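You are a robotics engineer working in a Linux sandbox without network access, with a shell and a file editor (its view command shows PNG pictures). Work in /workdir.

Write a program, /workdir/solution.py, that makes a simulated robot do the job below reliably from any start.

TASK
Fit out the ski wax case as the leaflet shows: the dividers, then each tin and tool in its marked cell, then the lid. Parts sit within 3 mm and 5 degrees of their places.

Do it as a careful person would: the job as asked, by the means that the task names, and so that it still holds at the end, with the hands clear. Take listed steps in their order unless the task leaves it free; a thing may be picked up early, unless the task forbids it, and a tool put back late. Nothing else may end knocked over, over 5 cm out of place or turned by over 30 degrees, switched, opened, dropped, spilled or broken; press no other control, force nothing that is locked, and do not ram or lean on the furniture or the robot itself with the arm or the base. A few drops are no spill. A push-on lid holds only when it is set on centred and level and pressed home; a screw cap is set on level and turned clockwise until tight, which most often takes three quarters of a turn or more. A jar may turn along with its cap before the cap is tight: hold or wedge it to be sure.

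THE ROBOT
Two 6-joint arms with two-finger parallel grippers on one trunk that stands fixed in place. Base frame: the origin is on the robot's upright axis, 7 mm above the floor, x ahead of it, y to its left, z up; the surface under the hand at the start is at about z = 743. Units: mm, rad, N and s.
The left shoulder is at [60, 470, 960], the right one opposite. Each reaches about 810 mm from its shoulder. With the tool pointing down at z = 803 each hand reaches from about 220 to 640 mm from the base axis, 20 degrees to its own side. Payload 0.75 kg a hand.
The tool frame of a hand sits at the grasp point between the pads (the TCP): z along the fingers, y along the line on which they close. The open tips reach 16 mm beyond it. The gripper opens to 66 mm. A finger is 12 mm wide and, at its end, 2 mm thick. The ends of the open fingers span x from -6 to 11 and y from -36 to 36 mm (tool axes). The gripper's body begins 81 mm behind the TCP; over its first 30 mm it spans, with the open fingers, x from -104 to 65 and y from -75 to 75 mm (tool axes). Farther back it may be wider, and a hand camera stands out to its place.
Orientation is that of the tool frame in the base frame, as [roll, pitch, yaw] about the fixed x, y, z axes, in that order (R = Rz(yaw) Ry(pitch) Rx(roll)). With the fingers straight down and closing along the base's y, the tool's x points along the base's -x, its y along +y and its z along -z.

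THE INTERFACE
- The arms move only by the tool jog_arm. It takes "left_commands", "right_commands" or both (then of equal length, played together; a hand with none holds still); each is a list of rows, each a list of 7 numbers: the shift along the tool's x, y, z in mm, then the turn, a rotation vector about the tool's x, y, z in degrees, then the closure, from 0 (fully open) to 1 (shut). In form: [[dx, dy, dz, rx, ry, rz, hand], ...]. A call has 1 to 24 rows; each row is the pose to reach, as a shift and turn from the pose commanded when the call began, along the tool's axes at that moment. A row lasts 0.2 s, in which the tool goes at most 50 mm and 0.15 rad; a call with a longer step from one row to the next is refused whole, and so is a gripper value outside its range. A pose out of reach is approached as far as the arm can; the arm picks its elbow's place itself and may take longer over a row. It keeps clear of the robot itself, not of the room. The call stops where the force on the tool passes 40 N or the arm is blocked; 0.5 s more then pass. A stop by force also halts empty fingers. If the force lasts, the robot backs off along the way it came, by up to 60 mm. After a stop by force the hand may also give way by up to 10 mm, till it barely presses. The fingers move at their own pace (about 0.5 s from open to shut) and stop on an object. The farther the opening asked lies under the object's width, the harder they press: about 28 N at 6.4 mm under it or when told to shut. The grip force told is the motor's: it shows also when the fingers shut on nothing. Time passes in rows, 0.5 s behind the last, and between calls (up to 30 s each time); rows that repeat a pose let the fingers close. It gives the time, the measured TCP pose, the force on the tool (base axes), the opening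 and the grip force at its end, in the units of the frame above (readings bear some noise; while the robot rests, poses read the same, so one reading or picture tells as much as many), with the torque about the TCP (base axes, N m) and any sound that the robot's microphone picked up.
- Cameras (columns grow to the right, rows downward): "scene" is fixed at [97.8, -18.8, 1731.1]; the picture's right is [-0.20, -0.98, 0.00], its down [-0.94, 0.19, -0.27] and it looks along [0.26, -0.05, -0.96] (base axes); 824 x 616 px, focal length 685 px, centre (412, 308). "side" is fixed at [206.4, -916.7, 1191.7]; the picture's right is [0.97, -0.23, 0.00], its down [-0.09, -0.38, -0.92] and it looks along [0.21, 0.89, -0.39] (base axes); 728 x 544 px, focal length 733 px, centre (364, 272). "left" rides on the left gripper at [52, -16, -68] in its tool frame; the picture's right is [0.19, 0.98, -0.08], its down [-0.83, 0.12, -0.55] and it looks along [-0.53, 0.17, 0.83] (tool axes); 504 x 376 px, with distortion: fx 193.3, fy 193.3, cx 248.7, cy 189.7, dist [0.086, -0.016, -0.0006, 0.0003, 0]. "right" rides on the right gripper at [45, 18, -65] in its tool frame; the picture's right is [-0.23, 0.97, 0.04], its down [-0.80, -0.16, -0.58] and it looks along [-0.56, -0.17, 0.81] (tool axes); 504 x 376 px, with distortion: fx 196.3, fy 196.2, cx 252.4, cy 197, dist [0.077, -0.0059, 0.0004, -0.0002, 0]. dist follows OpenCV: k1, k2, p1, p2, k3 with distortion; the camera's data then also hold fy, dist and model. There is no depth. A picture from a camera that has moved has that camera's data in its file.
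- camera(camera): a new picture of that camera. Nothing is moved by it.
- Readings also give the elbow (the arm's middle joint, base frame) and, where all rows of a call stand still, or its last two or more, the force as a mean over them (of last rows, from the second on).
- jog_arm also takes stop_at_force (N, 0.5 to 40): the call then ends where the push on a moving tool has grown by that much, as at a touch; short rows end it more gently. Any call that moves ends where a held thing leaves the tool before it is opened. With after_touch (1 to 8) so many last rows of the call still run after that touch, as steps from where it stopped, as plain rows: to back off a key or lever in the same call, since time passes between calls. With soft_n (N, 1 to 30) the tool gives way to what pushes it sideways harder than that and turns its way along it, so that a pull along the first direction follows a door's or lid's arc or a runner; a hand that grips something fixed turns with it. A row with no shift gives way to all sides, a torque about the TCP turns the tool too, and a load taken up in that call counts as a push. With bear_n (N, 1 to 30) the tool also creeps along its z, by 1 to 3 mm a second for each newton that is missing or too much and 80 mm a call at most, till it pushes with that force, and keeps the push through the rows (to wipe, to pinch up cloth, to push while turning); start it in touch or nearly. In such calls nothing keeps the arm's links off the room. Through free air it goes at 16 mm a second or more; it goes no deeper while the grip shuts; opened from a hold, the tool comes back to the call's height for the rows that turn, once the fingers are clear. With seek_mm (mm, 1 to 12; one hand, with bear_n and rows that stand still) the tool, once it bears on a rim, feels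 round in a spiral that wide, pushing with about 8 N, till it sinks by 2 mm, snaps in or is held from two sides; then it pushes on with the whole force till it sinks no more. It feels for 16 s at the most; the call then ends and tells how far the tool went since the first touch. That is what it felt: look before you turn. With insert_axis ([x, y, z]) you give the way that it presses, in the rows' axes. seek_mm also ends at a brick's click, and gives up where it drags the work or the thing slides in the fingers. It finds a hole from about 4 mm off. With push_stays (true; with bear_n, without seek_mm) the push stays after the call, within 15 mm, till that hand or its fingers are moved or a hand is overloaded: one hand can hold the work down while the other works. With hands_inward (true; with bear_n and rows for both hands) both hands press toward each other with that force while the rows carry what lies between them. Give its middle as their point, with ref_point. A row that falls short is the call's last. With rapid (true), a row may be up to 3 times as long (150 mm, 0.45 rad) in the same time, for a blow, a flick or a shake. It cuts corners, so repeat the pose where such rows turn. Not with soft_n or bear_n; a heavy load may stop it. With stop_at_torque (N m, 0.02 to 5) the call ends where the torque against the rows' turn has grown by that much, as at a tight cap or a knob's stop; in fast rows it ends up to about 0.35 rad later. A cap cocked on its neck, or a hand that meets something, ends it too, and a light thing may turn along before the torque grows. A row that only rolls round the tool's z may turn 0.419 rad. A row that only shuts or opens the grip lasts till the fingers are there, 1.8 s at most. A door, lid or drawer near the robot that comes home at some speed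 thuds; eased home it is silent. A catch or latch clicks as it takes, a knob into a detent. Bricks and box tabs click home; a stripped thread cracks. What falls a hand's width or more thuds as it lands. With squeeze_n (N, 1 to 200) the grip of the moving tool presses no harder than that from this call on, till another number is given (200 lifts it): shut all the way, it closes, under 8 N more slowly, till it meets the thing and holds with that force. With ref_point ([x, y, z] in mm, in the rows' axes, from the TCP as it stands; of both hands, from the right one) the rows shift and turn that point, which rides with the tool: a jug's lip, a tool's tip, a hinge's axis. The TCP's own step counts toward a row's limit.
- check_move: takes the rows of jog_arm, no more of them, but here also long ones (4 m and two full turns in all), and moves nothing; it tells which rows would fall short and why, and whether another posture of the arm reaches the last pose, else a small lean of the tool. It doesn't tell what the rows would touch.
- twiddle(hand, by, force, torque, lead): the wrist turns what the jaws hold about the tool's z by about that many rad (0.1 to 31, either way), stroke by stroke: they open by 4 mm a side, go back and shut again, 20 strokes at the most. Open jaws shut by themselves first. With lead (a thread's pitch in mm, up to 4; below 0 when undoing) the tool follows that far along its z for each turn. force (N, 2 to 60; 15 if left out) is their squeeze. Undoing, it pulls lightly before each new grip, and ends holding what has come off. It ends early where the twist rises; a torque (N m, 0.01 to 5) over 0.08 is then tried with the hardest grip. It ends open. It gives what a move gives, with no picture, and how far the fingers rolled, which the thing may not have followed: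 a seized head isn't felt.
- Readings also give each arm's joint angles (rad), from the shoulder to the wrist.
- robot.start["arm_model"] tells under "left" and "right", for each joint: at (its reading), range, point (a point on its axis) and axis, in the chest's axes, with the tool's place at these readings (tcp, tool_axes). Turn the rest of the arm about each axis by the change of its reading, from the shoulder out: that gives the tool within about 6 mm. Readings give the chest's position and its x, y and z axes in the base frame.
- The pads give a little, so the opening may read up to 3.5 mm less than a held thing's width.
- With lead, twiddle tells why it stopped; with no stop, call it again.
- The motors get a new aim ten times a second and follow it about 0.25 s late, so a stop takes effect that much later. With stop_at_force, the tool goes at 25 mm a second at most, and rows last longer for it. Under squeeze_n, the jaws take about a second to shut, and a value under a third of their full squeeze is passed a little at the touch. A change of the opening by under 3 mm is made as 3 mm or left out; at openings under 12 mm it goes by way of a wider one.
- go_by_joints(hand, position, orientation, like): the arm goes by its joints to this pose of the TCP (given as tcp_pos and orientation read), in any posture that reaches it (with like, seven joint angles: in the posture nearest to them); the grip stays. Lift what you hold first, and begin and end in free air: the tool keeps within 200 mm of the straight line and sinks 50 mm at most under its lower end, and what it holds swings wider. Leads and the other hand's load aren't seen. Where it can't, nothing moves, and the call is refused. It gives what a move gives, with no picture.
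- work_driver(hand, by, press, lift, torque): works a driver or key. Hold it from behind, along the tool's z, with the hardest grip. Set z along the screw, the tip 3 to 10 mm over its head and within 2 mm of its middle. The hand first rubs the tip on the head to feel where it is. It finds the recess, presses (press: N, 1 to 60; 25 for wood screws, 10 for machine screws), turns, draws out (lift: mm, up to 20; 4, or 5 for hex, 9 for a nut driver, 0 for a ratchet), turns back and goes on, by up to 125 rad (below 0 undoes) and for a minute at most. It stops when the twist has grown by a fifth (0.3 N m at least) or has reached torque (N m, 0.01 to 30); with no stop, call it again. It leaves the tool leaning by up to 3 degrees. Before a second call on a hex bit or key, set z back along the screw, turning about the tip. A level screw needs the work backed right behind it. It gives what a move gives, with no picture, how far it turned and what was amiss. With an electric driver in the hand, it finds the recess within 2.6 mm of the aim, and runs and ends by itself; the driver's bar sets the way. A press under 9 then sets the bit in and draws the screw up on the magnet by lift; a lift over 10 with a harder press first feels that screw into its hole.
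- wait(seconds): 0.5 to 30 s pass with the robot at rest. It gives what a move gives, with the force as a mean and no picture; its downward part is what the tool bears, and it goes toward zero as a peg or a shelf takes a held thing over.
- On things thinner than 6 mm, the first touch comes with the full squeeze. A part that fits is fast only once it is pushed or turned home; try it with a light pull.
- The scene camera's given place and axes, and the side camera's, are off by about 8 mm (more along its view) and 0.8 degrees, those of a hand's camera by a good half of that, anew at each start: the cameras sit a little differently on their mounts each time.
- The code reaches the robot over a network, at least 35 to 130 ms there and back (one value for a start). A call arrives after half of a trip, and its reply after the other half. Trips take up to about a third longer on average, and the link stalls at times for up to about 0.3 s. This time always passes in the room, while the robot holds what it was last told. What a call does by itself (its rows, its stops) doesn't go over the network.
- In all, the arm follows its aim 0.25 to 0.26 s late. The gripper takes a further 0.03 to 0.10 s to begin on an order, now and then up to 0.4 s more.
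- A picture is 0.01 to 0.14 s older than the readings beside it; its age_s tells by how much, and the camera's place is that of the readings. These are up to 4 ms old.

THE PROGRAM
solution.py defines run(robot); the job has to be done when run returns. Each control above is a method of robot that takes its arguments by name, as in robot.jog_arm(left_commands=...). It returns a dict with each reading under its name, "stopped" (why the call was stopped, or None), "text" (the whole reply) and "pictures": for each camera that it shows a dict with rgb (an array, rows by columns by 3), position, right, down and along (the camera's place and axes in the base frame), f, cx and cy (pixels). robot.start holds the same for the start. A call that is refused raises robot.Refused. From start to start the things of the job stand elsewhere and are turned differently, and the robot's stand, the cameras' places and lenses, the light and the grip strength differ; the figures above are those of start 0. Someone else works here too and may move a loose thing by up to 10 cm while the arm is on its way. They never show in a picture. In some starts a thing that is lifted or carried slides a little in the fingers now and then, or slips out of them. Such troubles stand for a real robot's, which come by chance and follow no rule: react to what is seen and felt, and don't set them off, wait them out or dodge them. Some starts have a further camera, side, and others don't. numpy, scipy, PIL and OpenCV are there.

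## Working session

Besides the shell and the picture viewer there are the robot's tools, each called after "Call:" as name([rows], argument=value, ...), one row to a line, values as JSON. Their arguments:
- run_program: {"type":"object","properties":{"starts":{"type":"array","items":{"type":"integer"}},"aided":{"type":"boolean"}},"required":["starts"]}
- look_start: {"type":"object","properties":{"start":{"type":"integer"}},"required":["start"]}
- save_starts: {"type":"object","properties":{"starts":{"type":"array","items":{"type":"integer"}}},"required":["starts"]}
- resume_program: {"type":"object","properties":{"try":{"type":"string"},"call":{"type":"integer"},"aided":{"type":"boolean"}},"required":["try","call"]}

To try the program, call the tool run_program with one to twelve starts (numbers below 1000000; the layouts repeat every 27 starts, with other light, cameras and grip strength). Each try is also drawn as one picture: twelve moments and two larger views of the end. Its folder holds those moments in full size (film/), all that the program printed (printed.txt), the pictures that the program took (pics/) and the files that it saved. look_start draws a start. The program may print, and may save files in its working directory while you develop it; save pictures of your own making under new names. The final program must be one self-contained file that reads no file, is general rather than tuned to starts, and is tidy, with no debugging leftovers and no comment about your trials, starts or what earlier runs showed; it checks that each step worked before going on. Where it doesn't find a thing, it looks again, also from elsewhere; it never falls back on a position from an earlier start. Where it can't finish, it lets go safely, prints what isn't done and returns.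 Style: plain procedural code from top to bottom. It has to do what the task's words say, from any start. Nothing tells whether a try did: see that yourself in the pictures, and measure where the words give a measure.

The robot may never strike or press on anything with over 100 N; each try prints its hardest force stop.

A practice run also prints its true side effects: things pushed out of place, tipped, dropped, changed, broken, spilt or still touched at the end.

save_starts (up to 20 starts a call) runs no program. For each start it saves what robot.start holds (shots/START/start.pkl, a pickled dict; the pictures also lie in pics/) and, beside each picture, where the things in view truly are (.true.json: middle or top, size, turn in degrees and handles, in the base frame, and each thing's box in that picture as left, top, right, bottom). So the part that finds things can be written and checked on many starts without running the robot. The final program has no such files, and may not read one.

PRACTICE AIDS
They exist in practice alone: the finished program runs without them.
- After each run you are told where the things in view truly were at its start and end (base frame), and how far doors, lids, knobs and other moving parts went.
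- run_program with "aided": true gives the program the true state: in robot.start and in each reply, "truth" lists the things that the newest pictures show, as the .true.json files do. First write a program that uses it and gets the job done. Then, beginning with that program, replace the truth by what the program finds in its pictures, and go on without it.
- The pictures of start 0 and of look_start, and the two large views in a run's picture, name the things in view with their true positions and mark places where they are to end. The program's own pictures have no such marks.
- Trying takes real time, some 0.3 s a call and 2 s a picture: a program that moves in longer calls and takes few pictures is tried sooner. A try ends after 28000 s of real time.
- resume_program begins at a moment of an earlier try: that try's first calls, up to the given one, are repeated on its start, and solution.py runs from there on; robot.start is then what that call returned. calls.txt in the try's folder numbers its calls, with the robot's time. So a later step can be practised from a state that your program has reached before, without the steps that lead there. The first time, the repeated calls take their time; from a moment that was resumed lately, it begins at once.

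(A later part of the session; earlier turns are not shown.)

View /workdir/v/a.png

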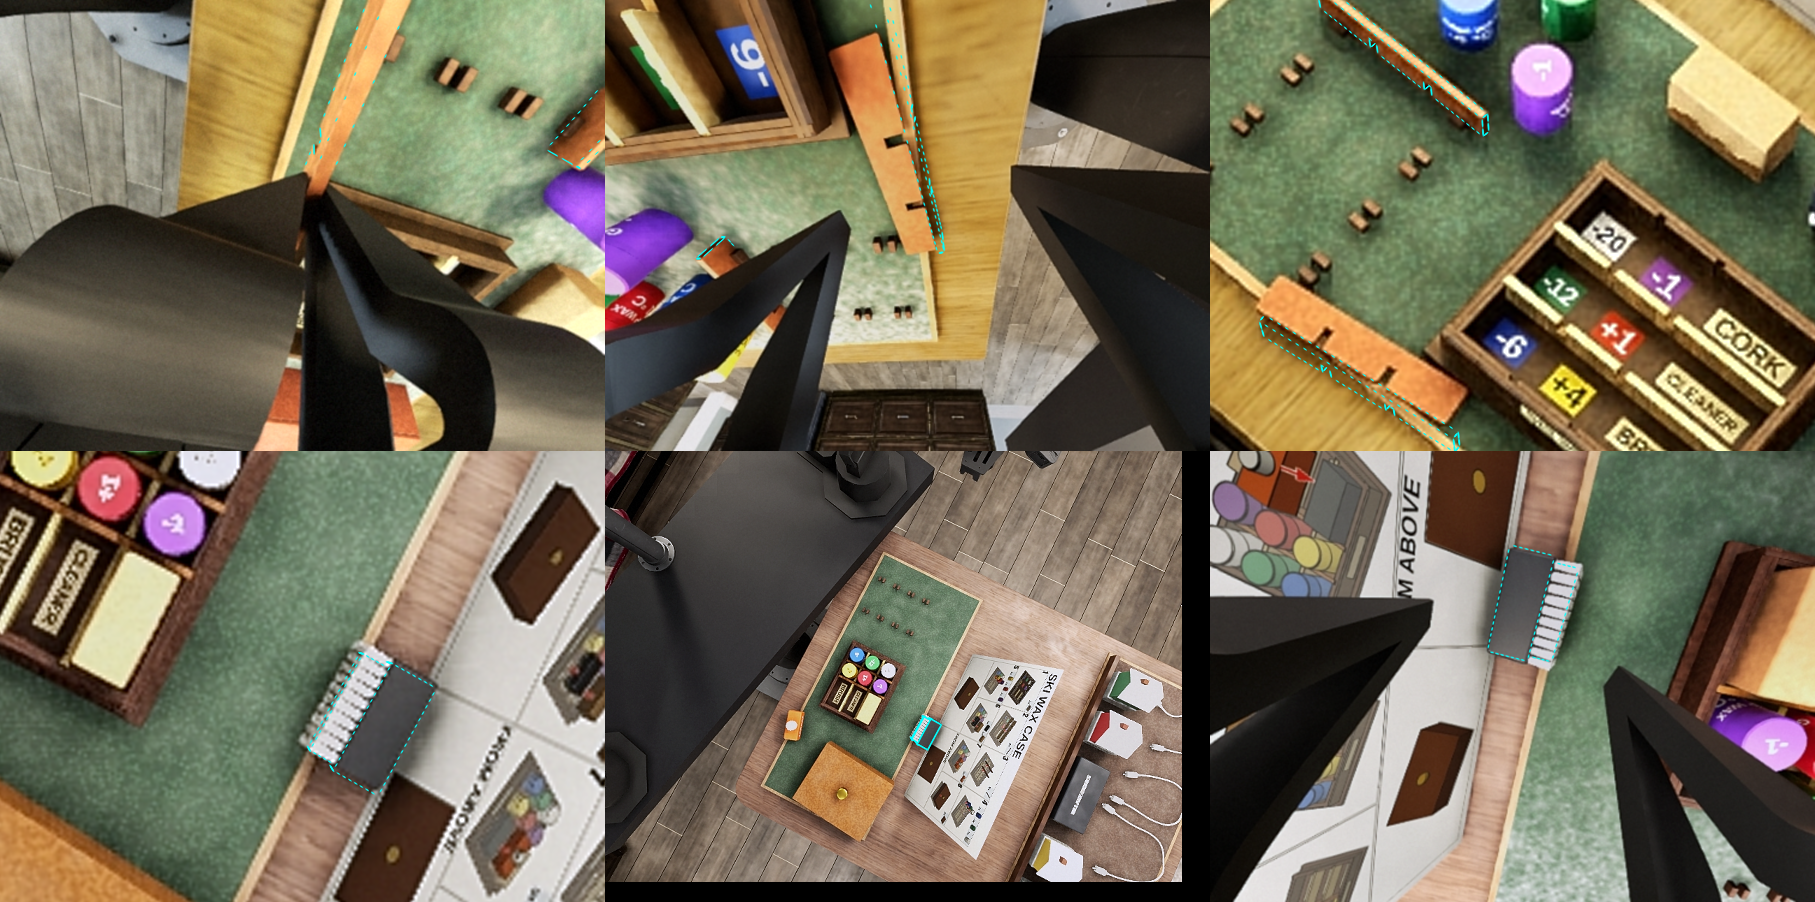

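```bash
cd /workdir; ls; wc -l src/*; cat dev/t81.py; df -h /workdir | tail -1
```

```text
build.py
dev
pics
runs
shots
solution.py
src
src_v1
src_v2
src_v3
src_v31
src_v32
src_v33
src_v34
src_v35
src_v36
start0
v
  198 src/a_geometry.py
  298 src/b_vision.py
  238 src/c_arms.py
  194 src/d_survey.py
  276 src/e_plan.py
  138 src/f_ready.py
  505 src/g_work.py
 1847 total
import lib
from lib import *
ims=[]
for n in (37,38):
    j0,_,_=loadsnap('030_start106',36);job,tag,V=loadsnap('030_start106',n);th=job['parts'][2];th['T']=j0['parts'][2]['T']
    refine(job,V,th);print(th['T'][2,:3],notch_evidence(job,V,th));ims.append(draw(V[-1],[th],1.2))
T=th['T']
job,tag,V=loadsnap('030_start106',53);th=job['parts'][2];print(tag,th['match'],th['T'][2,:3],untwist(inv(T)@th['T']));ims.append(draw(V[0],[th],3,(T[:3,3],605,451)))
t=time.time();p=choose_carry(job,V[0],[th]);print(time.time()-t,p and (p['arm']['name'],p['cost'],p['goal'],(p['grasp']@PAD)))
a=p['arm'];a.update(held=th,hold=inv(p['grasp']),width=23.);t=time.time();h=plan_handover(job,a);print(time.time()-t,h[0],h[1]@PAD,joints_for(a,h[0]@p['grasp']),joints_for(other_arm(job,a),h[0]@h[1]))
job,tag,V=loadsnap('030_start104',108);th=job['parts'][11]
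t=time.time();p=choose_carry(job,V[0],[th]);print(time.time()-t,len(grasps(job,th)[0]),th['T'],p and (p['arm']['name'],p['cost'],p['goal'],(p['grasp']@PAD)))
sheet(ims,'a',3)
/dev/vda        252G   30G   52G  37% /
```

```bash
cd /workdir; cat src/e_plan.py
```

```text
# ---------------------------------------------------------------- planning

PAD = shift(3.75, 0, 10)
HOVER = 75
# Bearings and rolls, in degrees, by which the hand may differ from standing square to a thing's faces.
SQUARE, ASKEW = [(0, 0)], np.r_[grid([0, -12, 12, -22, 22], [0]), grid([0], [-12, 12, -24, 24])]


def hand_points(opening):
    """Points over the hand's surface in the tool frame, and the room that each should keep."""
    rings = FINGER.reshape(-1, 4, 3)[:, [0, 1, 3, 2]]
    rings = np.concatenate([np.linspace(*rings[:2], 6, endpoint=False), np.linspace(*rings[1:3], 8), rings[3:]])
    finger = np.linspace(rings, np.roll(rings, 1, 1), 3, endpoint=False).reshape(-1, 3) + Y * opening / 2
    body = np.concatenate([grid(*[np.linspace(a, b, int((b - a) / 25) + 2) for a, b in span]) for span in HAND_BOXES])
    return np.r_[finger, finger * [1, -1, 1], body], np.r_[np.zeros(2 * len(finger)), np.full(len(body), 5)]


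def room(job, points, margins, things):
    """The least distance from the points to the table, the fixtures and the things, up to 30 mm."""
    least = min((points[:, 2] - margins).min() - TABLE * job['scale'], 30)
    for thing in things + [job[kind] for kind in FIXTURES]:
        local = apply(inv(thing['T']), points)
        near = (abs(local) < thing['shape']['half'] + 30).all(1)
        if near.any():
            least = min(least, (depth_outside(thing['shape'], local[near]) - margins[near]).min())
    return least


def symmetries(thing):
    return turn('z', np.arange(0, 360, dict(tin=15, long=360).get(thing['kind'], 180)) * DEG)


def nearest_twin(thing, T, like):
    """Of the poses in which the thing looks as it does at T, the one that is turned least from the other pose."""
    return min(T @ symmetries(thing), key=lambda twin: angle_between(twin, like))


def seat(job, thing):
    height = thing['shape']['half'][2] + (FLOOR - RIM / 2) * job['scale']
    return (job['case']['T'] @ shift(*np.multiply(thing['cell'], job['scale']), height)
            @ turn('z', (thing['kind'] == 'short') * np.pi / 2))


def grasp_family(job, thing, frame, width, places, depths, turns, leans):
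    """Tool poses that come from the frame's z and close along its y, with the widths between the pads and costs."""
    x, depth, k, lean = grid(places, depths, range(len(turns)), leans).T
    bearing, roll = np.array(turns)[k.astype(int)].T
    poses = (frame @ shift(x * job['scale'], 0, abs(frame[:3, 2]) @ thing['shape']['half'] - depth)
             @ turn('z', bearing * DEG) @ turn('x', roll * DEG) @ turn('y', np.pi + lean * DEG) @ inv(PAD))
    skew, widths = (abs(bearing) + abs(roll)) * (turns is ASKEW), np.full(len(poses), np.inf)
    for extra in range(0, 20, 3):
        points, margins = hand_points(width * job['scale'] + extra + 2)
        tried = (widths == np.inf) & (skew >= extra)
        tried[tried] = (depth_outside(thing['shape'], apply(poses[tried], points[::2])) > margins[::2]).all(1)
        widths[tried] = width * job['scale'] + extra
    costs = (x / 40) ** 2 + np.minimum(abs(depth - depths[0]) / 8, 1) + skew / 3
    return poses[widths < OPEN - 6], widths[widths < OPEN - 6], costs[widths < OPEN - 6]


def grasps(job, thing):
    """Tool poses in the thing's frame, with their widths and costs.

    The hand may lean about the line of closing, and stand askew to a block's faces.
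    A fallen block or divider may also be taken by its top and bottom."""
    kind, around = thing['kind'], grid(range(0, 180, 15), [0])
    from_above = {'long': (5, [-13, 19, -26, 32, -58, 58], [8.5], [(0, 0), (180, 0)]),
                  'short': (5, [0, -8, 8, -36, 36, -50, 50], [8.5], SQUARE),
                  'tin': (36, [0], [15, 9, 38], SQUARE),
                  'flask': (25, [0], [7.5], around),
                  'lid': (26, [0], [11, 9], around)}.get(kind, (36, [0, -15, 15, -27, 27], [14, 8], ASKEW))
    families = [grasp_family(job, thing, np.eye(4), *from_above, range(-152, 153, 8))]
    if thing['T'][2, 2] < .7 and kind in BLOCKS + DIVIDERS:
        height = 2 * thing['shape']['half'][2] / job['scale']
        sideways = (([0, -22, 22], [16, 7], ASKEW, range(-120, 121, 12)) if kind in BLOCKS else
                    ([-56, 56, -33, 33], [-2.7, -3.6], SQUARE, range(-24, 25, 8)))
        families += [grasp_family(job, thing, turn('x', side * np.pi / 2), height, *sideways) for side in (-1, 1)]
    return [np.concatenate(part) for part in zip(*families)]


def posture_cost(arm, poses):
    """How awkward it is to work at these tool poses and above them; infinite where the arm can't."""
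    cost, slant = np.full(poses.shape[:-2], np.inf), np.arccos(np.clip(-poses[..., 2, 2], -1, 1))
    able = (slant < 70 * DEG) & (abs(poses[..., 2, 1]) < .6)
    able[able] = apply(poses[able], np.concatenate([grid(*span) for span in HAND_BOXES]))[..., 2].min(1) > 0
    q, high = joints_for(arm, poses[able]), joints_for(arm, shift(z=45) @ poses[able])
    spare = np.minimum(joint_room(q), joint_room(high))
    strain = (np.maximum(.35 - spare, 0) / .2) ** 2 + np.interp(spare, (-.03, 0), (9, 0), left=np.inf)
    cost[able] = strain + (slant[able] / .6) ** 2 + (poses[able][:, 2, 1] / .25) ** 2 + .03 * q[:, 5] ** 2
    return cost


def finger_room(job, thing, T, width, gaps=(7, 4.5, 3)):
    """The best opening at this tool pose, with the cost of how tight it is there."""
    best = (np.inf, 0)
    for gap in gaps:
        narrow = 5 / gap ** 1.5 - 5 / gaps[0] ** 1.5
        if narrow < best[0] and width + 2 * gap < OPEN:
            points, margins = hand_points(width + 2 * gap)
            spare = room(job, apply(T, points), margins, others_than(job, thing))
            if spare > .5:
                best = min(best, (narrow + max(5 / spare ** 1.5 - .15, 0), width + 2 * gap))
    return best


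def plan_carry(job, thing, goals, stops=()):
    """The first carry on the cheapest way to one of the goals; the thing may be set down at the stops. Or None.

    Each setback that the thing has had stirs the costs more, so that another hand or grasp gets its turn."""
    G, widths, grasp_costs = grasps(job, thing)
    worker, rng = job['worker'], np.random.default_rng(thing['setbacks'])
    if worker['held']:
        G, widths, grasp_costs = np.r_[G, [inv(worker['hold'])]], np.r_[widths, worker['width']], np.r_[grasp_costs, 0]
    places = np.array([thing['T'], *goals, *stops])[:, None] @ symmetries(thing)
    costs = np.stack([[posture_cost(arm, place[:, None] @ G) for place in places] for arm in job['arms']], -1)
    costs += grasp_costs[:, None] / 2 + .4 * thing['setbacks'] * (rng.random((len(G), 2)) + rng.random(2))
    if worker['held']:
        costs[0] = np.inf
        costs[0, 0, -1, int(worker is job['arms'][1])] = 0
    is_goal, openings = np.isin(range(len(places)), range(1, len(goals) + 1)), {}
    while True:
        reach, to_go = costs.min(1), np.where(is_goal, 0, np.inf)
        for _ in range(5 if len(stops) else 1):
            onward = (reach + to_go[:, None, None])[1:]
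            total = reach + onward.min(0, initial=np.inf)
            to_go = np.where(is_goal, 0, total.min((1, 2)) + 3)
        if to_go[0] == np.inf:
            return None
        place, way = 0, []
        while not is_goal[place]:
            k, arm = np.unravel_index(total[place].argmin(), total.shape[1:])
            for place in (place, 1 + onward[:, k, arm].argmin()):
                way.append(((place, costs[place, :, k, arm].argmin(), k), arm))
        untried = {key for key, _ in way if key not in openings}
        for key in untried:
            tightness, openings[key] = finger_room(job, thing, places[key[:2]] @ G[key[2]], widths[key[2]],
                                                   (5, 3, 2) if is_goal[key[0]] else (7, 4.5, 3))
            costs[key] += tightness + (9 if is_goal[key[0]] and grasp_costs[key[2]] > 3.5 else 0)
        if not untried:
            (start, arm), (end, _) = way[:2]
            return dict(thing=thing, arm=job['arms'][arm], grasp=G[start[2]], width=widths[start[2]],
                        start=places[start[:2]], goal=places[end[:2]], release=openings[end], cost=to_go[0] - 3)


def plan_handover(job, giver):
    """A pose in the air for the held thing, and a grasp and width by which the other hand takes its top. Or None."""
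    taker, (G, widths, costs) = other_arm(job, giver), grasps(job, dict(giver['held'], T=np.eye(4)))
    bearing, slant, roll = grid(range(0, 360, 20), range(30, 66, 7), range(0, 360, 15)).T * DEG
    meetings = shift(300, 0, 220) @ turn('z', bearing) @ turn('y', np.pi - slant) @ turn('z', roll) @ giver['hold']
    giving = apply(inv(giver['hold']), hand_points(giver['width'] + 14)[0])
    for k in np.argsort(costs + 6 * G[:, 2, 2])[:80]:
        taking, margins = hand_points(widths[k] + 14)
        if (norm(apply(G[k], taking)[:, None] - giving) - 2 * np.add.outer(margins, margins)).min() < 10:
            continue
        tools = [meetings @ grasp @ shift(z=[[0], [-100]]) for grasp in (inv(giver['hold']), G[k])]
        mine, theirs = joints_for(giver, tools[0]), joints_for(taker, tools[1])
        strain = sum(abs(q[0]) @ [0, 0, 0, .3, 0, .05] + (2 + 2 * T[0, :, 2, 2]) ** 2 for q, T in zip((mine, theirs), tools))
        able = np.minimum(joint_room(mine), joint_room(theirs)).min(0) > .1
        for m in sorted(np.flatnonzero(able), key=lambda m: strain[m])[:40]:
            ways = [(giver, q, taker, theirs[0, m]) for q in np.linspace(mine[1, m], parked_joints(giver), 8)]
            ways += [(taker, q, giver, mine[0, m]) for q in np.linspace(theirs[1, m], parked_joints(taker), 8)]
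            if all(arms_apart(*way) > 0 for way in ways):
                return meetings[m], G[k], widths[k]
    return None


def free_stops(job, view, thing):
    """Poses on bare felt in which the thing would rest, near the middle where both arms reach."""
    half, board, spots, stops = thing['shape']['half'], job['board'], [], []
    extent = board['shape']['half'][:2] - 8 * (thing['kind'] in DIVIDERS)
    mark_backdrop(view, board, others_than(job, None))
    taken = ((view['novel'] > .6) | (view['free'] == 0)).astype(np.float32)
    taken = cv2.morphologyEx(taken, cv2.MORPH_OPEN, np.ones((2, 2)))
    rests = [np.eye(4)] + ([] if thing['T'][2, 2] > .7 or thing['kind'] in DIVIDERS else fallen_poses(thing['kind']))
    places = apply(board['T'], grid(np.arange(-330, 331, 15), np.arange(-135, 136, 10), [0]))
    for x, y, _ in sorted(places, key=lambda p: np.hypot(p[0] - 60, abs(p[1]) + 470)):
        if len(spots) < 16 and all(np.hypot(x - a, y - b) > 20 + 3 * len(spots) for a, b in spots):
            for rest in rests:
                size = abs(rest[:3, :3]) @ half
                turns = np.arange(0, 360 / len(symmetries(thing)) if rest[2, 2] > .9 else 360, 15) * DEG
                poses = shift(x, y, size[2]) @ turn('z', heading(board['T']) + turns)
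                footprint = grid(*[np.linspace(-h - 6, h + 6, int(h / 1.5) + 6) for h in size[:2]], [-size[2]])
                poses = poses[sample(taken, project(view, apply(poses, footprint))).max(1) < .5]
                poses = poses[(abs(apply(inv(board['T']) @ poses, footprint))[..., :2] < extent).all((1, 2))]
                stops += list(poses @ rest)
                if len(poses) and (x, y) not in spots:
                    spots.append((x, y))
    return stops


def travel(job, arm, T):
    """Takes the hand, and what it holds, to a pose in free air by way of a height that clears everything."""
    points, margins = hand_points(arm['width'])
    points, margins = points[::3], margins[::3]
    if arm['held']:
        load = apply(arm['hold'], arm['held']['shape']['edges'][::3, :3])
        points, margins = np.r_[points, load], np.r_[margins, np.zeros(len(load))]
    start, goal, things = tool_pose(arm), np.clip(joints_for(arm, T), LOWER, UPPER), others_than(job, arm['held'])
    count = int(max(norm(T[:3, 3] - start[:3, 3]) / 30, abs(goal - arm['q']).max() / .11)) + 2
    direct = tool_pose(arm, np.linspace(arm['q'], goal, count + 1))
    needed = min([16] + [room(job, apply(P, points), margins, things) - 2 for P in (start, T)])
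    for height in (0, 50, 80, 110, 140, 170):
        poses = shift(z=np.maximum(height - apply(direct, points)[..., 2].min(1), 0)) @ direct
        if all(room(job, apply(P, points), margins, things) >= needed for P in poses):
            break
    poses = np.concatenate([line(start, poses[0], 25), poses[1:], line(poses[-1], direct[-1], 25)])
    return follow(job, arm, joints_for(arm, poses))


def park(job, arm):
    """Takes the arm aside, out of the scene camera's view and the other arm's way."""
    if not arm['parked']:
        travel(job, arm, tool_pose(arm, parked_joints(arm)))
        arm['parked'] = go_by_joints(job, arm, parked_joints(arm))


def aim_camera(job, arm, target, slants, dislike, other_postures):
    """Brings the hand's camera to where it sees the target, from a direction that it doesn't dislike much."""
    poses = looking_poses(arm, target, (190, 230, 280, 340, 410), np.multiply(slants, DEG), 20 * DEG)
    q, eyes = joints_for(arm, poses), (poses @ camera_mount(arm))[:, :3, 3] - target
    points, margins = hand_points(OPEN)
    costs = norm(eyes) / 100 + 2 * abs(poses[:, 2, 1]) + .05 * q[:, 5] ** 2 + dislike(unit(eyes))
    able = (joint_room(q) > .08) & (apply(poses, points[::5])[..., 2].min(1) > 95) & (costs < 10)
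    for k in sorted(np.flatnonzero(able), key=lambda k: costs[k]):
        gaps = (arms_apart(arm, mine, other_arm(job, arm), theirs)
                for mine in np.linspace(q[k], arm['q'], 8) for theirs in other_postures)
        if all(gap > 20 for gap in gaps) and room(job, apply(poses[k], points), margins, others_than(job, None)) > 20:
            note('  aim_camera', arm['name'], eyes[k], costs[k])  #DBG
            arm['opening'] = OPEN
            return travel(job, arm, poses[k])
    return False


def park_both(job):
    for arm in sorted(job['arms'], key=lambda arm: arm is job['worker']):
        park(job, arm)


def stand_by(job, arm, goal):
    """Brings the other hand's camera to where it sees the held thing go to its goal."""
    kind = arm['held']['kind']
    target = np.r_[(goal[:2, 3] + job['case']['T'][:2, 3]) / 2, 40]
    working = joints_for(arm, shift(z=np.array([0, HOVER])) @ goal @ inv(arm['hold']))

    def dislike(eyes):
        along = (eyes @ goal[:3, 0]) ** 2
        return 3 * along * (kind in DIVIDERS) + 6 * abs(along - (eyes @ goal[:3, 1]) ** 2) * (kind == 'lid')

    return aim_camera(job, other_arm(job, arm), target, (58, 68) if kind == 'lid' else (45, 58), dislike, working)


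def glance(job, target, slants, side=Z):
    """A view of the target from about that side, by whichever hand gets there; as a list that may be empty."""
    for arm in sorted(job['arms'], key=lambda arm: norm(arm['base'][:3, 3] - target - 150 * side)):
        other = other_arm(job, arm)
        park(job, other)
        if aim_camera(job, arm, target, slants, lambda eyes: 10 * (1 - eyes @ side), [other['q']]):
            return [hand_view(job, arm)]
    return []


def parked_joints(arm):
    return backward(turn('z', arm['swing'] * arm['side']) @ shift(260, 0, 120) @ turn('y', np.pi))


def parking_swing(job, arm, picture):
    """How far outward the parked arm has to be swung, so that it hides none of the work from the scene camera."""
    work = apply(job['case']['T'], grid(range(-400, 421, 25), range(-130, 281, 25), [0, 60]))

    def cost(swing):
        view = make_view(picture, job['scene pose'])
        mask_arm(view, dict(arm, q=parked_joints(dict(arm, swing=swing))))
        return 15 * swing - in_sight(view, work, []).sum()

    return min(np.arange(.2, 1.15, .15), key=cost)
```

```bash
cd /workdir; cat src/g_work.py
```

```text
# ---------------------------------------------------------------- picking and placing

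def notch_evidence(job, views, thing):
    """Above 0 if a divider's outer notch shows dark where its pose has it, below 0 if it seems to be elsewhere."""
    evidence, steps, is_long = 0, np.arange(-11, 11.1, .5), thing['kind'] == 'long'
    flat = thing['kind'] in DIVIDERS and abs(thing['T'][2, 1]) > .7
    y, z = (2.8 * np.sign(thing['T'][2, 1]), 8 if is_long else -8) if flat else (0, 13.3)
    notch, ends = (SHORT_GROOVES[0], (1, -1)) if is_long else (LONG_GROOVES[0], (1, -1) if flat else ())
    others = [other for other in others_than(job, thing) if other['kind'] != thing['kind']]
    for view, end in itertools.product(views, ends):
        points = apply(thing['T'], grid(end * notch + steps, [y], [z]) * job['scale'])
        if in_sight(view, points, others).all():
            light = sample(view['rgb'], project(view, points)).sum(1) + 1
            evidence += (end if is_long else 1) * (min(1 - light[abs(steps) <= 5].min() / np.median(light), .4) - .15)
    return evidence * (.2 if flat else 1)


def resting_poses(job, thing, tilt):
    """All poses in which a block may lie on the ground where it is, so tilted, with its edges running as they do now."""
    edge, poses = thing['T'][:2, abs(thing['T'][2, :3]).argmin()], []
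    ground = max(lowest(thing), FLOOR * job['scale']) if over_case(job, thing['T']) else ground_under(job, thing['T'])
    for turning in Rotation.create_group('O').as_rotvec():
        T = turn('z', np.arctan2(edge[1], edge[0])) @ twist([0, 0, 0, *tilt]) @ twist([0, 0, 0, *turning])
        poses.append(shift(*thing['T'][:2, 3], ground + abs(T[2, :3]) @ thing['shape']['half']) @ T)
    if thing['kind'] in DIVIDERS:
        return [T for T in poses if abs(T[2, 1]) > .7]
    return [T for T in poses if T[2, 2] > -.5 or thing['kind'] == 'brush']


def refine(job, views, thing):
    """Refines a loose part's pose, and which way round it is, from close views. False if the last doesn't show it."""
    others, kind, upright = others_than(job, thing), thing['kind'], abs(thing['T'][2, 2]) > .7
    lean = .12 if kind == 'flask' or thing['lifted'] or not upright else .006
    spin = 0 if kind == 'tin' and upright else .6 / thing['shape']['half'].max()

    def trial(T, spreads, lean, bonus):
        guess = dict(thing, T=T)
        for spread in spreads:
            guess['T'] = fit(views, guess, others, [spread, spread, 1.5 + 15 * lean, lean, lean, spin * spread])
        value = edge_match(views, guess, others) + .3 * colour_match(views, guess, others)[0]
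        buried = np.interp(ground_under(job, guess['T']) - lowest(guess), (9, 15), (0, .4))
        return value + notch_evidence(job, views, guess) - buried + bonus, guess

    angles = (0, np.pi) if kind == 'long' or not upright and kind not in ('tin', 'cork') else (0,)
    up = 'xyz'[abs(thing['T'][2, :3]).argmax()]
    trials = [trial(thing['T'] @ turn(up, angle), (4, 1.5), lean, 0) for angle in angles]
    unclear = thing['lifted'] and max(value for value, _ in trials) < (.85 if kind in DIVIDERS else .75)
    if kind in BLOCKS + DIVIDERS and (unclear or thing['slipped']) or kind == 'long' and not upright:
        bonus = -.1 if over_case(job, thing['T']) else .08
        trials += [trial(T, (8, 4, 1.5), .01, bonus) for T in resting_poses(job, thing, 0 * X)]
        for tilt in (X, Y, -X, -Y) if max(value for value, _ in trials) < .87 + bonus else ():
            trials += [trial(T, (8, 4, 1.5), .1, bonus - .08) for T in resting_poses(job, thing, .4 * tilt)]
    if unclear and kind not in CLOSE_FITS:
        trials += [trial(nudged(thing['T'], [0, 0, 0, x, y, 0]), (8, 4, 1.5), lean, -.15)
                   for x, y in grid(*[np.linspace(-1, 1, 5)] * 2)]
    best = max(trials, key=lambda entry: entry[0])[1]
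    best['T'] = fit(views[-1:], best, others, [1.2, 1.2, .8, .003, .003, spin])
    edges, (colour, share) = edge_match(views[-1:], best, others), colour_match(views[-1:], best, others)
    note('  refine', thing['name'], len(trials), edges, colour, share, best['T'][:3, 3] - thing['T'][:3, 3], lowest(best))  #DBG
    found = edges > (.3 if kind in DIVIDERS else .42 if upright else .36) and colour > .5 and share > .1
    if found:
        thing.update(T=nearest_twin(thing, best['T'], thing['T']), slipped=False)
    return found


def tell_ends(job, thing):
    """Looks at both ends of a tin that has tumbled, and takes the one with the stronger print for its top."""
    views = [view for end in (1, -1) for view in glance(job, thing['T'][:3, 3], (45, 58), end * thing['T'][:3, 2])]
    if views:
        refine(job, views, thing)
    contrasts = {1: [], -1: []}
    for end, view in itertools.product(contrasts, views):
        spots = grid(*[np.linspace(-8, 8, 13)] * 2, [end * (thing['shape']['half'][2] + .3)])
        points = apply(thing['T'], spots)
        seen = in_sight(view, points, others_than(job, thing))
        if seen.mean() > .8 and end * thing['T'][:3, 2] @ unit(view['T'][:3, 3] - points[0]) > .25:
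            rgb = sample(cv2.GaussianBlur(view['rgb'], (0, 0), .6), project(view, points[seen]))
            shading = spots[seen] @ np.linalg.lstsq(spots[seen], rgb, rcond=None)[0]
            contrasts[end].append((rgb - shading).std(0).max())
    if max(contrasts[-1], default=5) > max(contrasts[1], default=5):
        thing['T'] = thing['T'] @ turn('x', np.pi)
    snap(job, 'ends ' + thing['name'], views, contrasts[1], contrasts[-1])  #DBG


def approach(job, plan):
    """Brings the open fingers round the thing, looking at it on the way. False if it isn't there or can't be reached."""
    arm, thing, views = plan['arm'], plan['thing'], []
    park(job, other_arm(job, arm))
    job['worker'], thing['T'], arm['opening'] = arm, plan['start'], OPEN
    T = thing['T'] @ plan['grasp']
    for height, back in ((HOVER + 15, 35), (HOVER - 20, 0)):
        travel(job, arm, shift(*back * unit(T[:2, 0]), height) @ T)
        views.append(hand_view(job, arm))
    found = refine(job, views, thing)
    for other in others_than(job, thing)[:-1]:
        if not other['seated'] and depth_outside(other['shape'], apply(inv(other['T']), T[:3, 3])) < 50:
            refine(job, views, other)
    snap(job, 'pick ' + thing['name'], views, found)  #DBG
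    if not found:
        job['close look'] = views[-1:]
    elif norm((thing['T'] - seat(job, thing))[:3, 3]) < 4:
        check_seat(job, [tied_to_case(job, view, 2) for view in views], thing)
    T = thing['T'] @ plan['grasp']
    too_low = np.clip(ground_under(job, thing['T']) - lowest(thing), 0, 5)
    tightness, opening = finger_room(job, thing, shift(z=too_low) @ T, plan['width'])
    in_reach = tightness < np.inf and joint_room(joints_for(arm, T)) > -.05 and angle_between(T, tool_pose(arm)) < .6
    if not found or not in_reach or thing['seated']:
        return False
    over = apply(thing['T'], thing['shape']['corners'])[:, 2].max() - apply(T, FINGER)[:, 2].min()
    arm['opening'] = opening
    move(job, arm, shift(z=over + 10 + abs(T[2, 1]) * opening / 2) @ T, 6, within=2)
    views.append(hand_view(job, arm))
    found = refine(job, views, thing)
    snap(job, 'last look', views[-1:], found)  #DBG
    T = thing['T'] @ plan['grasp']
    if not found or angle_between(T, tool_pose(arm)) > .6:
        return False
    return move(job, arm, T, 4, within=1.5) and norm(tool_pose(arm)[:3, 3] - T[:3, 3]) < 4


def pick(job, plan):
    """Grips the thing and lifts it. False if the hand comes up empty."""
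    arm, thing = plan['arm'], plan['thing']
    if approach(job, plan):
        opening = arm['opening']
        set_fingers(job, arm, 0)
        slid = untwist(inv(tool_pose(arm)) @ thing['T'] @ plan['grasp'])
        note('  gripped', arm['width'], plan['width'], slid)  #DBG
        if min(plan['width'], 33) - 4 < arm['width'] < plan['width'] + 3:
            arm.update(held=thing, hold=twist(slid * [1, 0, 1, 0, 1, 0]) @ inv(plan['grasp']), misses=0)
            arm['origin'], thing['lifted'] = tool_pose(arm), True
            work_loose(job, arm)
        else:
            set_fingers(job, arm, opening)
    rise(job, arm, HOVER + (plan['start'] @ plan['grasp'])[2, 3])
    return still_held(arm)


def rise(job, arm, z):
    T = tool_pose(arm)
    move(job, arm, shift(z=max(z - T[2, 3], 0)) @ T, 15)


def work_loose(job, arm):
    """Lifts the held thing a little; a divider that sticks in its stands is twisted to and fro."""
    T = tool_pose(arm)
    move(job, arm, shift(z=14) @ T, 5)
    for angle in (.04, .07, .1):
        if tool_pose(arm)[2, 3] < T[2, 3] + 10 and still_held(arm) and arm['held']['kind'] in DIVIDERS:
            note('  stuck', tool_pose(arm)[2, 3] - T[2, 3], arm['force'])  #DBG
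            poses = [nudged(T, [0, 0, 16, 0, 0, angle * np.sin(k * np.pi / 3)]) for k in range(1, 13)]
            follow(job, arm, joints_for(arm, np.array(poses)))


def still_held(arm):
    if arm['held'] and arm['width'] < (2.5 if arm['held']['kind'] in DIVIDERS else 8):
        note('LOST', arm['held']['name'], arm['held']['T'][:3, 3])  #DBG
        arm['held']['slipped'], arm['held'] = True, None
    return arm['held'] is not None


def track_held(job, arm, views):
    """Measures how the thing lies between the pads, where it may have slid, swung, or been squeezed square."""
    thing, pad = arm['held'], tool_pose(arm) @ PAD
    others, spin = others_than(job, thing), .02 if thing['kind'] in ('flask', 'lid') else .004
    across = arm['hold'][:3, abs(arm['hold'][1, :3]).argmax()]
    skew = np.cross(across, Y) * np.sign(across[1]) * (thing['kind'] in ('cork', 'brush'))
    slack = norm(skew) / 2 * (norm(skew) > .05) + .06 * (thing['kind'] == 'lid')
    sunk = over_case(job, thing['T']) and lowest(thing) < RIM * job['scale'] - 4
    caution = .007 if sunk and thing['kind'] not in DIVIDERS else .0035

    def trial(turning, slide, swing, drop=0):
        guess = dict(thing, T=shift(z=-drop) @ pad @ twist([0, 0, 0, *turning]) @ inv(pad) @ thing['T'])
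        spreads = [slide, .35 + 8 * slack, slide, .003 + slack / 3, swing, spin + slack / 3]
        guess['T'] = fit(views, guess, others, spreads, pad[:3, :3])
        return edge_match(views, guess, others) - caution * (slide ** 2 + (30 * swing) ** 2), guess['T']

    shares = (0, .5, 1) if norm(skew) > .05 else (0,)
    trials = [trial(share * skew, *spreads) for share in shares for spreads in ((.5, .01), (.4, .07), (3.5, .08))]
    if max(value for value, _ in trials) < .6 and not sunk:
        trials += [trial(swing * Y + skew, 4.5, .12, drop) for swing, drop in grid(np.linspace(-.6, .6, 5), [0, 8, 16])]
    value, T = max(trials, key=lambda entry: entry[0])
    note('  held', [t[0] for t in trials], untwist(inv(pad) @ T @ inv(thing['T']) @ pad) * [1, 1, 1, 57, 57, 57], arm['width'])  #DBG
    thing['T'], arm['hold'] = T, inv(tool_pose(arm)) @ T


def watch(job, arm, thing):
    """Views from both hands, by which the case's pose is brought up to date. None if they don't show it near there."""
    (case, others), is_lid = filled_case(job), thing['kind'] == 'lid'
    views = [hand_view(job, one) for one in (arm, other_arm(job, arm)) if not one['parked']]
    if is_lid and (lowest(thing) < RIM * job['scale'] - 4 or len(views) < 2):
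        return views
    for spread, view in itertools.product((2, 9), views[is_lid:]):
        T = fit([view], case, others, [spread, spread, view is views[0], 0, 0, spread / 160])
        value, moved = edge_match([view], dict(case, T=T), others), norm((T - case['T'])[:2, 3]) > 2.5
        note('  track_case', view is views[0], value, untwist(inv(case['T']) @ T) * [1, 1, 1, 57, 57, 57])  #DBG
        if value > .4 + .1 * moved + .1 * (view is views[0]):
            if view is views[is_lid] or moved:
                move_case(job, T)
                case['T'] = T
            break
    else:
        snap(job, 'no case', views)  #DBG
        return None
    return views[:1] + [tied_to_case(job, view, 1) for view in views[1:]]


def height_over(thing, goal):
    """How far the thing's highest-standing corner is above its place."""
    return apply(thing['T'] - goal, thing['shape']['corners'])[:, 2].max()


def sink(job, arm, goal, height, sway=0.0, step=2.5):
    """Takes the held thing steadily to a height over the goal, swaying it so that it finds its way."""
    if still_held(arm):
        start = arm['held']['T'][2, 3] - goal[2, 3]
        k = np.arange(24 if sway else min(int(abs(start - height) / step) + 2, 24))
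        path = shift(sway * np.sin(.82 * k), sway * np.sin(.55 * k), np.linspace(start, height, len(k) + 1)[1:]) @ goal
        follow(job, arm, joints_for(arm, path @ inv(arm['hold'])))
    return still_held(arm)


def line_up(job, arm, goal, height, within):
    """Comes down to a height over the goal, by the joints and each time the same way, until the held thing arrives true."""
    thing = arm['held']
    aim, above = joints_for(arm, shift(z=np.array([height, height + 10])) @ goal @ inv(arm['hold']))
    above += RUN_UP * (height > 10)
    sag, play = friction(aim)
    drag = play * np.sign(aim - above)
    commands = np.array([above + sag - drag, aim + sag + drag])
    for _ in range(6):
        if joint_room(commands).min() < -.02 or not all(go_by_joints(job, arm, command) for command in commands):
            note('NOJOINTS', commands[0], commands[1])  #DBG
            sink(job, arm, goal, height + 10)
            sink(job, arm, goal, height, step=1)
        miss = untwist(inv(goal) @ thing['T'])
        note('   line_up', miss * [1, 1, 1, 57, 57, 57], (aim - arm['q']) * 1000)  #DBG
        worst = max(abs(miss[0]), abs(miss[1]) + abs(miss[5]) * thing['shape']['half'][0], abs(miss[2] - height) / 4)
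        if worst < within or not still_held(arm):
            break
        commands[1] += np.clip(.4 * (aim - arm['q']), -.003, .003)


def measure(job, arm):
    """Looks how the case stands and how the held thing lies in the hand. False if either is lost."""
    thing = arm['held']
    views = still_held(arm) and watch(job, arm, thing)
    if views and (thing['kind'] in CLOSE_FITS or lowest(thing) > 2 * FLOOR):
        track_held(job, arm, views)
    if views: snap(job, 'insert ' + arm['held']['name'], views)  #DBG
    return bool(views)


def insert(job, arm, cell):
    """Lowers the held thing into its place stage by stage, backing up and swaying it where it catches.

    A lid that has caught is aimed a little toward the side on which it hung."""
    thing, depth = arm['held'], (RIM - FLOOR) * job['scale']
    close_fit, aim, catches, hold = thing['kind'] in CLOSE_FITS, HOVER, 0, arm['hold']
    down, aside = 1.5 if close_fit else 4, np.zeros(2)
    for _ in range(22):
        if not measure(job, arm):
            break
        goal = job['case']['T'] @ cell
        height = height_over(thing, goal)
        note('  stage', aim, catches, height, untwist(inv(goal) @ thing['T']) * [1, 1, 1, 57, 57, 57], arm['force'])  #DBG
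        if aim < 0 and height < (7 if aim < -14 else down):
            return True
        if aim > depth:
            hold = arm['hold']
        elif height > max(aim + 4, down):
            catches, lean = catches + 1, thing['T'][:2, 2] * (thing['kind'] == 'lid')
            aside = aside / 2 - .8 * lean / max(norm(lean), .02)
            sink(job, arm, goal, height + 5)
        elif aim > 0 and height < depth - 5:
            catches = 0
        swung = angle_between(hold, arm['hold']) > .4
        if catches > 5 or swung or not still_held(arm) or joint_room(joints_for(arm, goal @ inv(arm['hold']))) < -.05:
            note('GIVEUP', catches, swung, joints_for(arm, goal @ inv(arm['hold'])))  #DBG
            break
        if aim == HOVER:
            aim = depth + 11
        elif height > depth - 5:
            aim, goal = min(height, depth) - 7, shift(*aside) @ goal
            if height_over(thing, goal) > depth and (close_fit or catches):
                line_up(job, arm, goal, depth + 2, .45)
                dip(job, arm, 4)
        elif close_fit and height > 11:
            aim = height - 9
        else:
            aim = (-3 if close_fit else -.5) - min(7 * catches, 14) * (aim < 0)
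        sink(job, arm, goal, aim, catches / 2.5, .6 if close_fit else 1.5)
    return False


def centre_in_cell(job, arm, cell):
    """Unless the held thing stands in the middle of its cell, lifts it a little and brings it there."""
    goal = job['case']['T'] @ cell
    off = (arm['held']['T'] - goal)[:3, 3]
    note('  centre', off)  #DBG
    if arm['held']['kind'] not in CLOSE_FITS and norm(off[:2]) > .8:
        line_up(job, arm, goal, max(off[2], 0) + .7, .5)


def let_go(job, arm, opening):
    """Takes the push off the arm, opens the fingers and lifts them clear."""
    arm['held'], (sag, play) = None, friction(arm['q'])
    if (abs(arm['command'] - arm['q'] - sag) > play + .004).any():
        send(job, arm, [arm['q'] + sag])
    set_fingers(job, arm, max(opening, arm['width'] + 5))
    T = tool_pose(arm)
    move(job, arm, shift(z=25) @ T, 5)
    move(job, arm, shift(z=HOVER) @ T, 20)
    set_fingers(job, arm, OPEN)


def check_seat(job, views, thing):
    """Marks the thing as seated if the views show it down in its place, and near enough to the middle of it."""
    others, place = others_than(job, thing), nearest_twin(thing, seat(job, thing), thing['T'])
    play = dict(long=.5, short=.5, lid=3).get(thing['kind'], 1.2)
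    home = dict(thing, T=fit(views, dict(thing, T=place), others, [play, play, .4, .004, .004, play / 80]))
    loose = dict(thing, T=fit(views, thing, others, [3, 3, 4, .06, .06, .03]))
    values = [edge_match(views, guess, others) for guess in (home, loose)]
    off = untwist(inv(place) @ loose['T']) * [1, 1, 1, .3 if thing['kind'] in DIVIDERS else 1, 1, 1]
    down = values[0] > values[1] - .1 or norm(off[:3]) < 2.8 and norm(off[3:5]) < 4 * DEG
    centred = norm((home['T'] - place)[:2, 3]) < 2.4 + .15 * thing['setbacks'] or thing['kind'] in CLOSE_FITS
    shows = colour_match(views, home, others)[0] > .6 and values[0] > .4 and notch_evidence(job, views, home) >= 0
    thing['seated'] = shows and down and centred
    thing['T'] = (home if thing['seated'] else loose)['T']
    snap(job, 'placed ' + thing['name'], views, thing['seated'], values, off * [1, 1, 1, 57, 57, 57], norm((home['T'] - place)[:2, 3]), colour_match(views, home, others)[0])  #DBG


def put_in(job, plan):
    """Takes the held thing to its seat and lets it go there; if it won't go in, lifts it clear again."""
    arm, thing, cell = plan['arm'], plan['thing'], inv(job['case']['T']) @ plan['goal']
    over = shift(z=HOVER - 20 * (thing['kind'] in DIVIDERS)) @ plan['goal'] @ inv(arm['hold'])
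    travel(job, arm, over)
    if not still_held(arm):
        return
    stand_by(job, arm, plan['goal'])
    if insert(job, arm, cell):
        centre_in_cell(job, arm, cell)
        let_go(job, arm, plan['release'])
        views = watch(job, arm, thing)
        if views:
            check_seat(job, views, thing)
    elif still_held(arm):
        arm['misses'] += 1
        sink(job, arm, level(thing['T'], thing['T'][2, 3]), 25)
        rise(job, arm, over[2, 3])


def put_down(job, plan):
    """Sets the held thing down on a free spot, unless that is out of reach as the thing now lies in the hand."""
    arm = plan['arm']
    for _ in range(2):
        travel(job, arm, shift(z=HOVER) @ plan['goal'] @ inv(arm['hold']))
        if not still_held(arm):
            return
        track_held(job, arm, [hand_view(job, arm)])
        snap(job, 'down ' + plan['thing']['name'], [hand_view(job, arm)])  #DBG
        T = plan['goal'] @ inv(arm['hold'])
        if joint_room(joints_for(arm, T)) < -.1 or finger_room(job, plan['thing'], T, arm['width'], [1])[0] == np.inf:
            return
    sink(job, arm, plan['goal'], 8, step=10)
    sink(job, arm, plan['goal'], -3)
    let_go(job, arm, plan['release'])
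    job['close look'] = [hand_view(job, arm)]
    refine(job, job['close look'], plan['thing'])


def put_back(job, arm):
    """Lets the held thing go where the hand took it."""
    travel(job, arm, shift(z=HOVER) @ arm['origin'])
    move(job, arm, arm['origin'], 2)
    let_go(job, arm, 0)


def hand_over(job, plan):
    """Passes a thing that was picked up fallen to the other hand, which takes it by its top; else puts it back."""
    giver, taker, thing = plan['arm'], other_arm(job, plan['arm']), plan['thing']
    handover = plan_handover(job, giver)
    if handover:
        meeting, grasp, width = handover
        travel(job, giver, meeting @ inv(giver['hold']))
        travel(job, taker, meeting @ grasp @ shift(z=-100))
        for back, spread in ((55, 5), (25, 2.5)):
            move(job, taker, thing['T'] @ grasp @ shift(z=-back), 8, within=2)
            view = hand_view(job, taker)
            for factor in (1, .4):
                thing['T'] = fit([view], thing, [], np.repeat([1, .012], 3) * spread * factor)
            snap(job, 'handover', [view], untwist(inv(meeting) @ thing['T']), edge_match([view], thing, []), giver['width'])  #DBG
            giver['hold'], taker['opening'] = inv(tool_pose(giver)) @ thing['T'], min(width + 14, OPEN)
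        if still_held(giver) and move(job, taker, thing['T'] @ grasp, 4, within=1):
            set_fingers(job, taker, 0)
        note('  taken', taker['width'], giver['width'], untwist(inv(tool_pose(taker)) @ thing['T'] @ grasp), taker['force'], giver['force'])  #DBG
        if max(width - 4, 2.5) < taker['width'] < width + 3:
            origin = level(plan['start'], thing['shape']['half'][2]) @ grasp
            taker.update(held=thing, hold=inv(grasp), misses=0, origin=origin)
            giver['held'], job['worker'] = None, taker
        idle = other_arm(job, job['worker'])
        set_fingers(job, idle, idle['width'] + 14)
        move(job, idle, tool_pose(idle) @ shift(z=-100), 8)
        set_fingers(job, idle, OPEN)
        park(job, idle)
    if still_held(giver):
        put_back(job, giver)
    elif still_held(taker):
        track_held(job, taker, [hand_view(job, taker)])


# ---------------------------------------------------------------- the job

def choose_carry(job, view, things):
    """The next carry: straight to a seat if that is easy, else by way of a free spot.

    Failing that, a fallen thing goes to the other hand (no goal), or something that is in the way is set aside."""
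    plans, arm = [], job['worker']
    if arm['held'] and arm['misses'] > 1:
        return plan_carry(job, arm['held'], free_stops(job, view, arm['held']))
    for thing in things:
        plans.append(plan_carry(job, thing, [seat(job, thing)]))
        if plans[-1] and plans[-1]['cost'] < 6:
            return plans[-1]
    plans += [plan_carry(job, thing, [seat(job, thing)], free_stops(job, view, thing)) for thing in things]
    if any(plans):
        return min(filter(None, plans), key=lambda plan: plan['cost'])
    if arm['held']:
        return plan_carry(job, arm['held'], free_stops(job, view, arm['held']))
    for thing in things:
        plan = thing['T'][2, 2] < .7 and plan_carry(job, thing, [thing['T']])
        if plan:
            return dict(plan, goal=None)
    pairs = [(thing, other) for thing in things for other in others_than(job, thing)[:-1] if not other['seated']]
    for thing, other in sorted(pairs, key=lambda pair: norm((pair[0]['T'] - pair[1]['T'])[:3, 3])):
        if norm((thing['T'] - other['T'])[:3, 3]) < 170:
            stops = [T for T in free_stops(job, view, other) if norm((thing['T'] - T)[:3, 3]) > 170]
            plan = plan_carry(job, other, stops)
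            if plan:
                return plan
    return None


def fit_out(job):
    """Carries one thing after another until all are seated, or the next one can't be."""
    while not all(thing['seated'] for thing in job['parts']):
        view, held = look_over(job), job['worker']['held']
        step = min(thing['step'] for thing in job['parts'] if not thing['seated'])
        due = [held] if held else [thing for thing in job['parts'] if thing['step'] == step and not thing['seated']]
        due = sorted((thing for thing in due if thing['setbacks'] < 12), key=lambda thing: thing['setbacks'] // 3)
        if not due:
            return
        if not held:
            look_closer(job, view, max(due, key=lambda thing: thing['match']))
            for thing in due:
                if thing['kind'] == 'tin' and thing['T'] is not None:
                    if thing['T'][2, 2] < .7 or thing['lifted'] and not over_case(job, thing['T']):
                        tell_ends(job, thing)
        plan = choose_carry(job, view, [thing for thing in due if thing['T'] is not None])
        note('PLAN', plan and [plan['thing']['name'], plan['arm']['name'], plan['cost'], 3 if plan['goal'] is None else 2 - over_case(job, plan['goal']), plan['release'], np.arccos(-plan['grasp'][2, 2]) / DEG, np.arcsin(plan['grasp'][2, 1]) / DEG, (plan['grasp'] @ PAD)[:3, 3]])  #DBG
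        if plan and (held or pick(job, plan)):
            deliver = hand_over if plan['goal'] is None else put_in if over_case(job, plan['goal']) else put_down
            deliver(job, plan)
        elif held:
            put_back(job, job['worker'])
        for thing in due:
            if not plan or plan['thing'] is thing or plan['thing']['step'] != step:
                thing['setbacks'] += 1 if plan else 4


def finish(job):
    """Sets down what is still in a hand, and takes both hands clear."""
    arm = job['worker']
    plan = still_held(arm) and plan_carry(job, arm['held'], free_stops(job, scene_view(job), arm['held']))
    if plan:
        put_down(job, plan)
    if still_held(arm):
        put_back(job, arm)
    park_both(job)


def new_job(robot):
    start = robot.start
    arms = [make_arm(start, 'left', 1), make_arm(start, 'right', -1)]
    parts = [dict(zip(('step', 'name', 'kind', 'colour', 'cell'), part),
                  T=None, match=0, seated=False, lifted=False, slipped=False, setbacks=0) for part in PARTS]
    job = dict(robot=robot, arms=arms, worker=arms[0], parts=parts, **{kind: dict(kind=kind) for kind in FIXTURES},
               case=dict(name='case', kind='case', colour='walnut', seated=False))
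    set_scale(job, .96)
    take_readings(job, start)
    return job


def run(robot):
    job = new_job(robot)
    for arm in job['arms']:
        arm['command'] = arm['q']
        arm['parked'] = go_by_joints(job, arm, parked_joints(arm))
    if any(calibrate(job) for _ in range(3)):
        fit_out(job)
        finish(job)
    else:
        print('The case was not found.')
    missing = [thing['name'] for thing in job['parts'] if not thing['seated']]
    print('Not in place: ' + ', '.join(missing) + '.' if missing else 'The case is fitted out and closed.')
```

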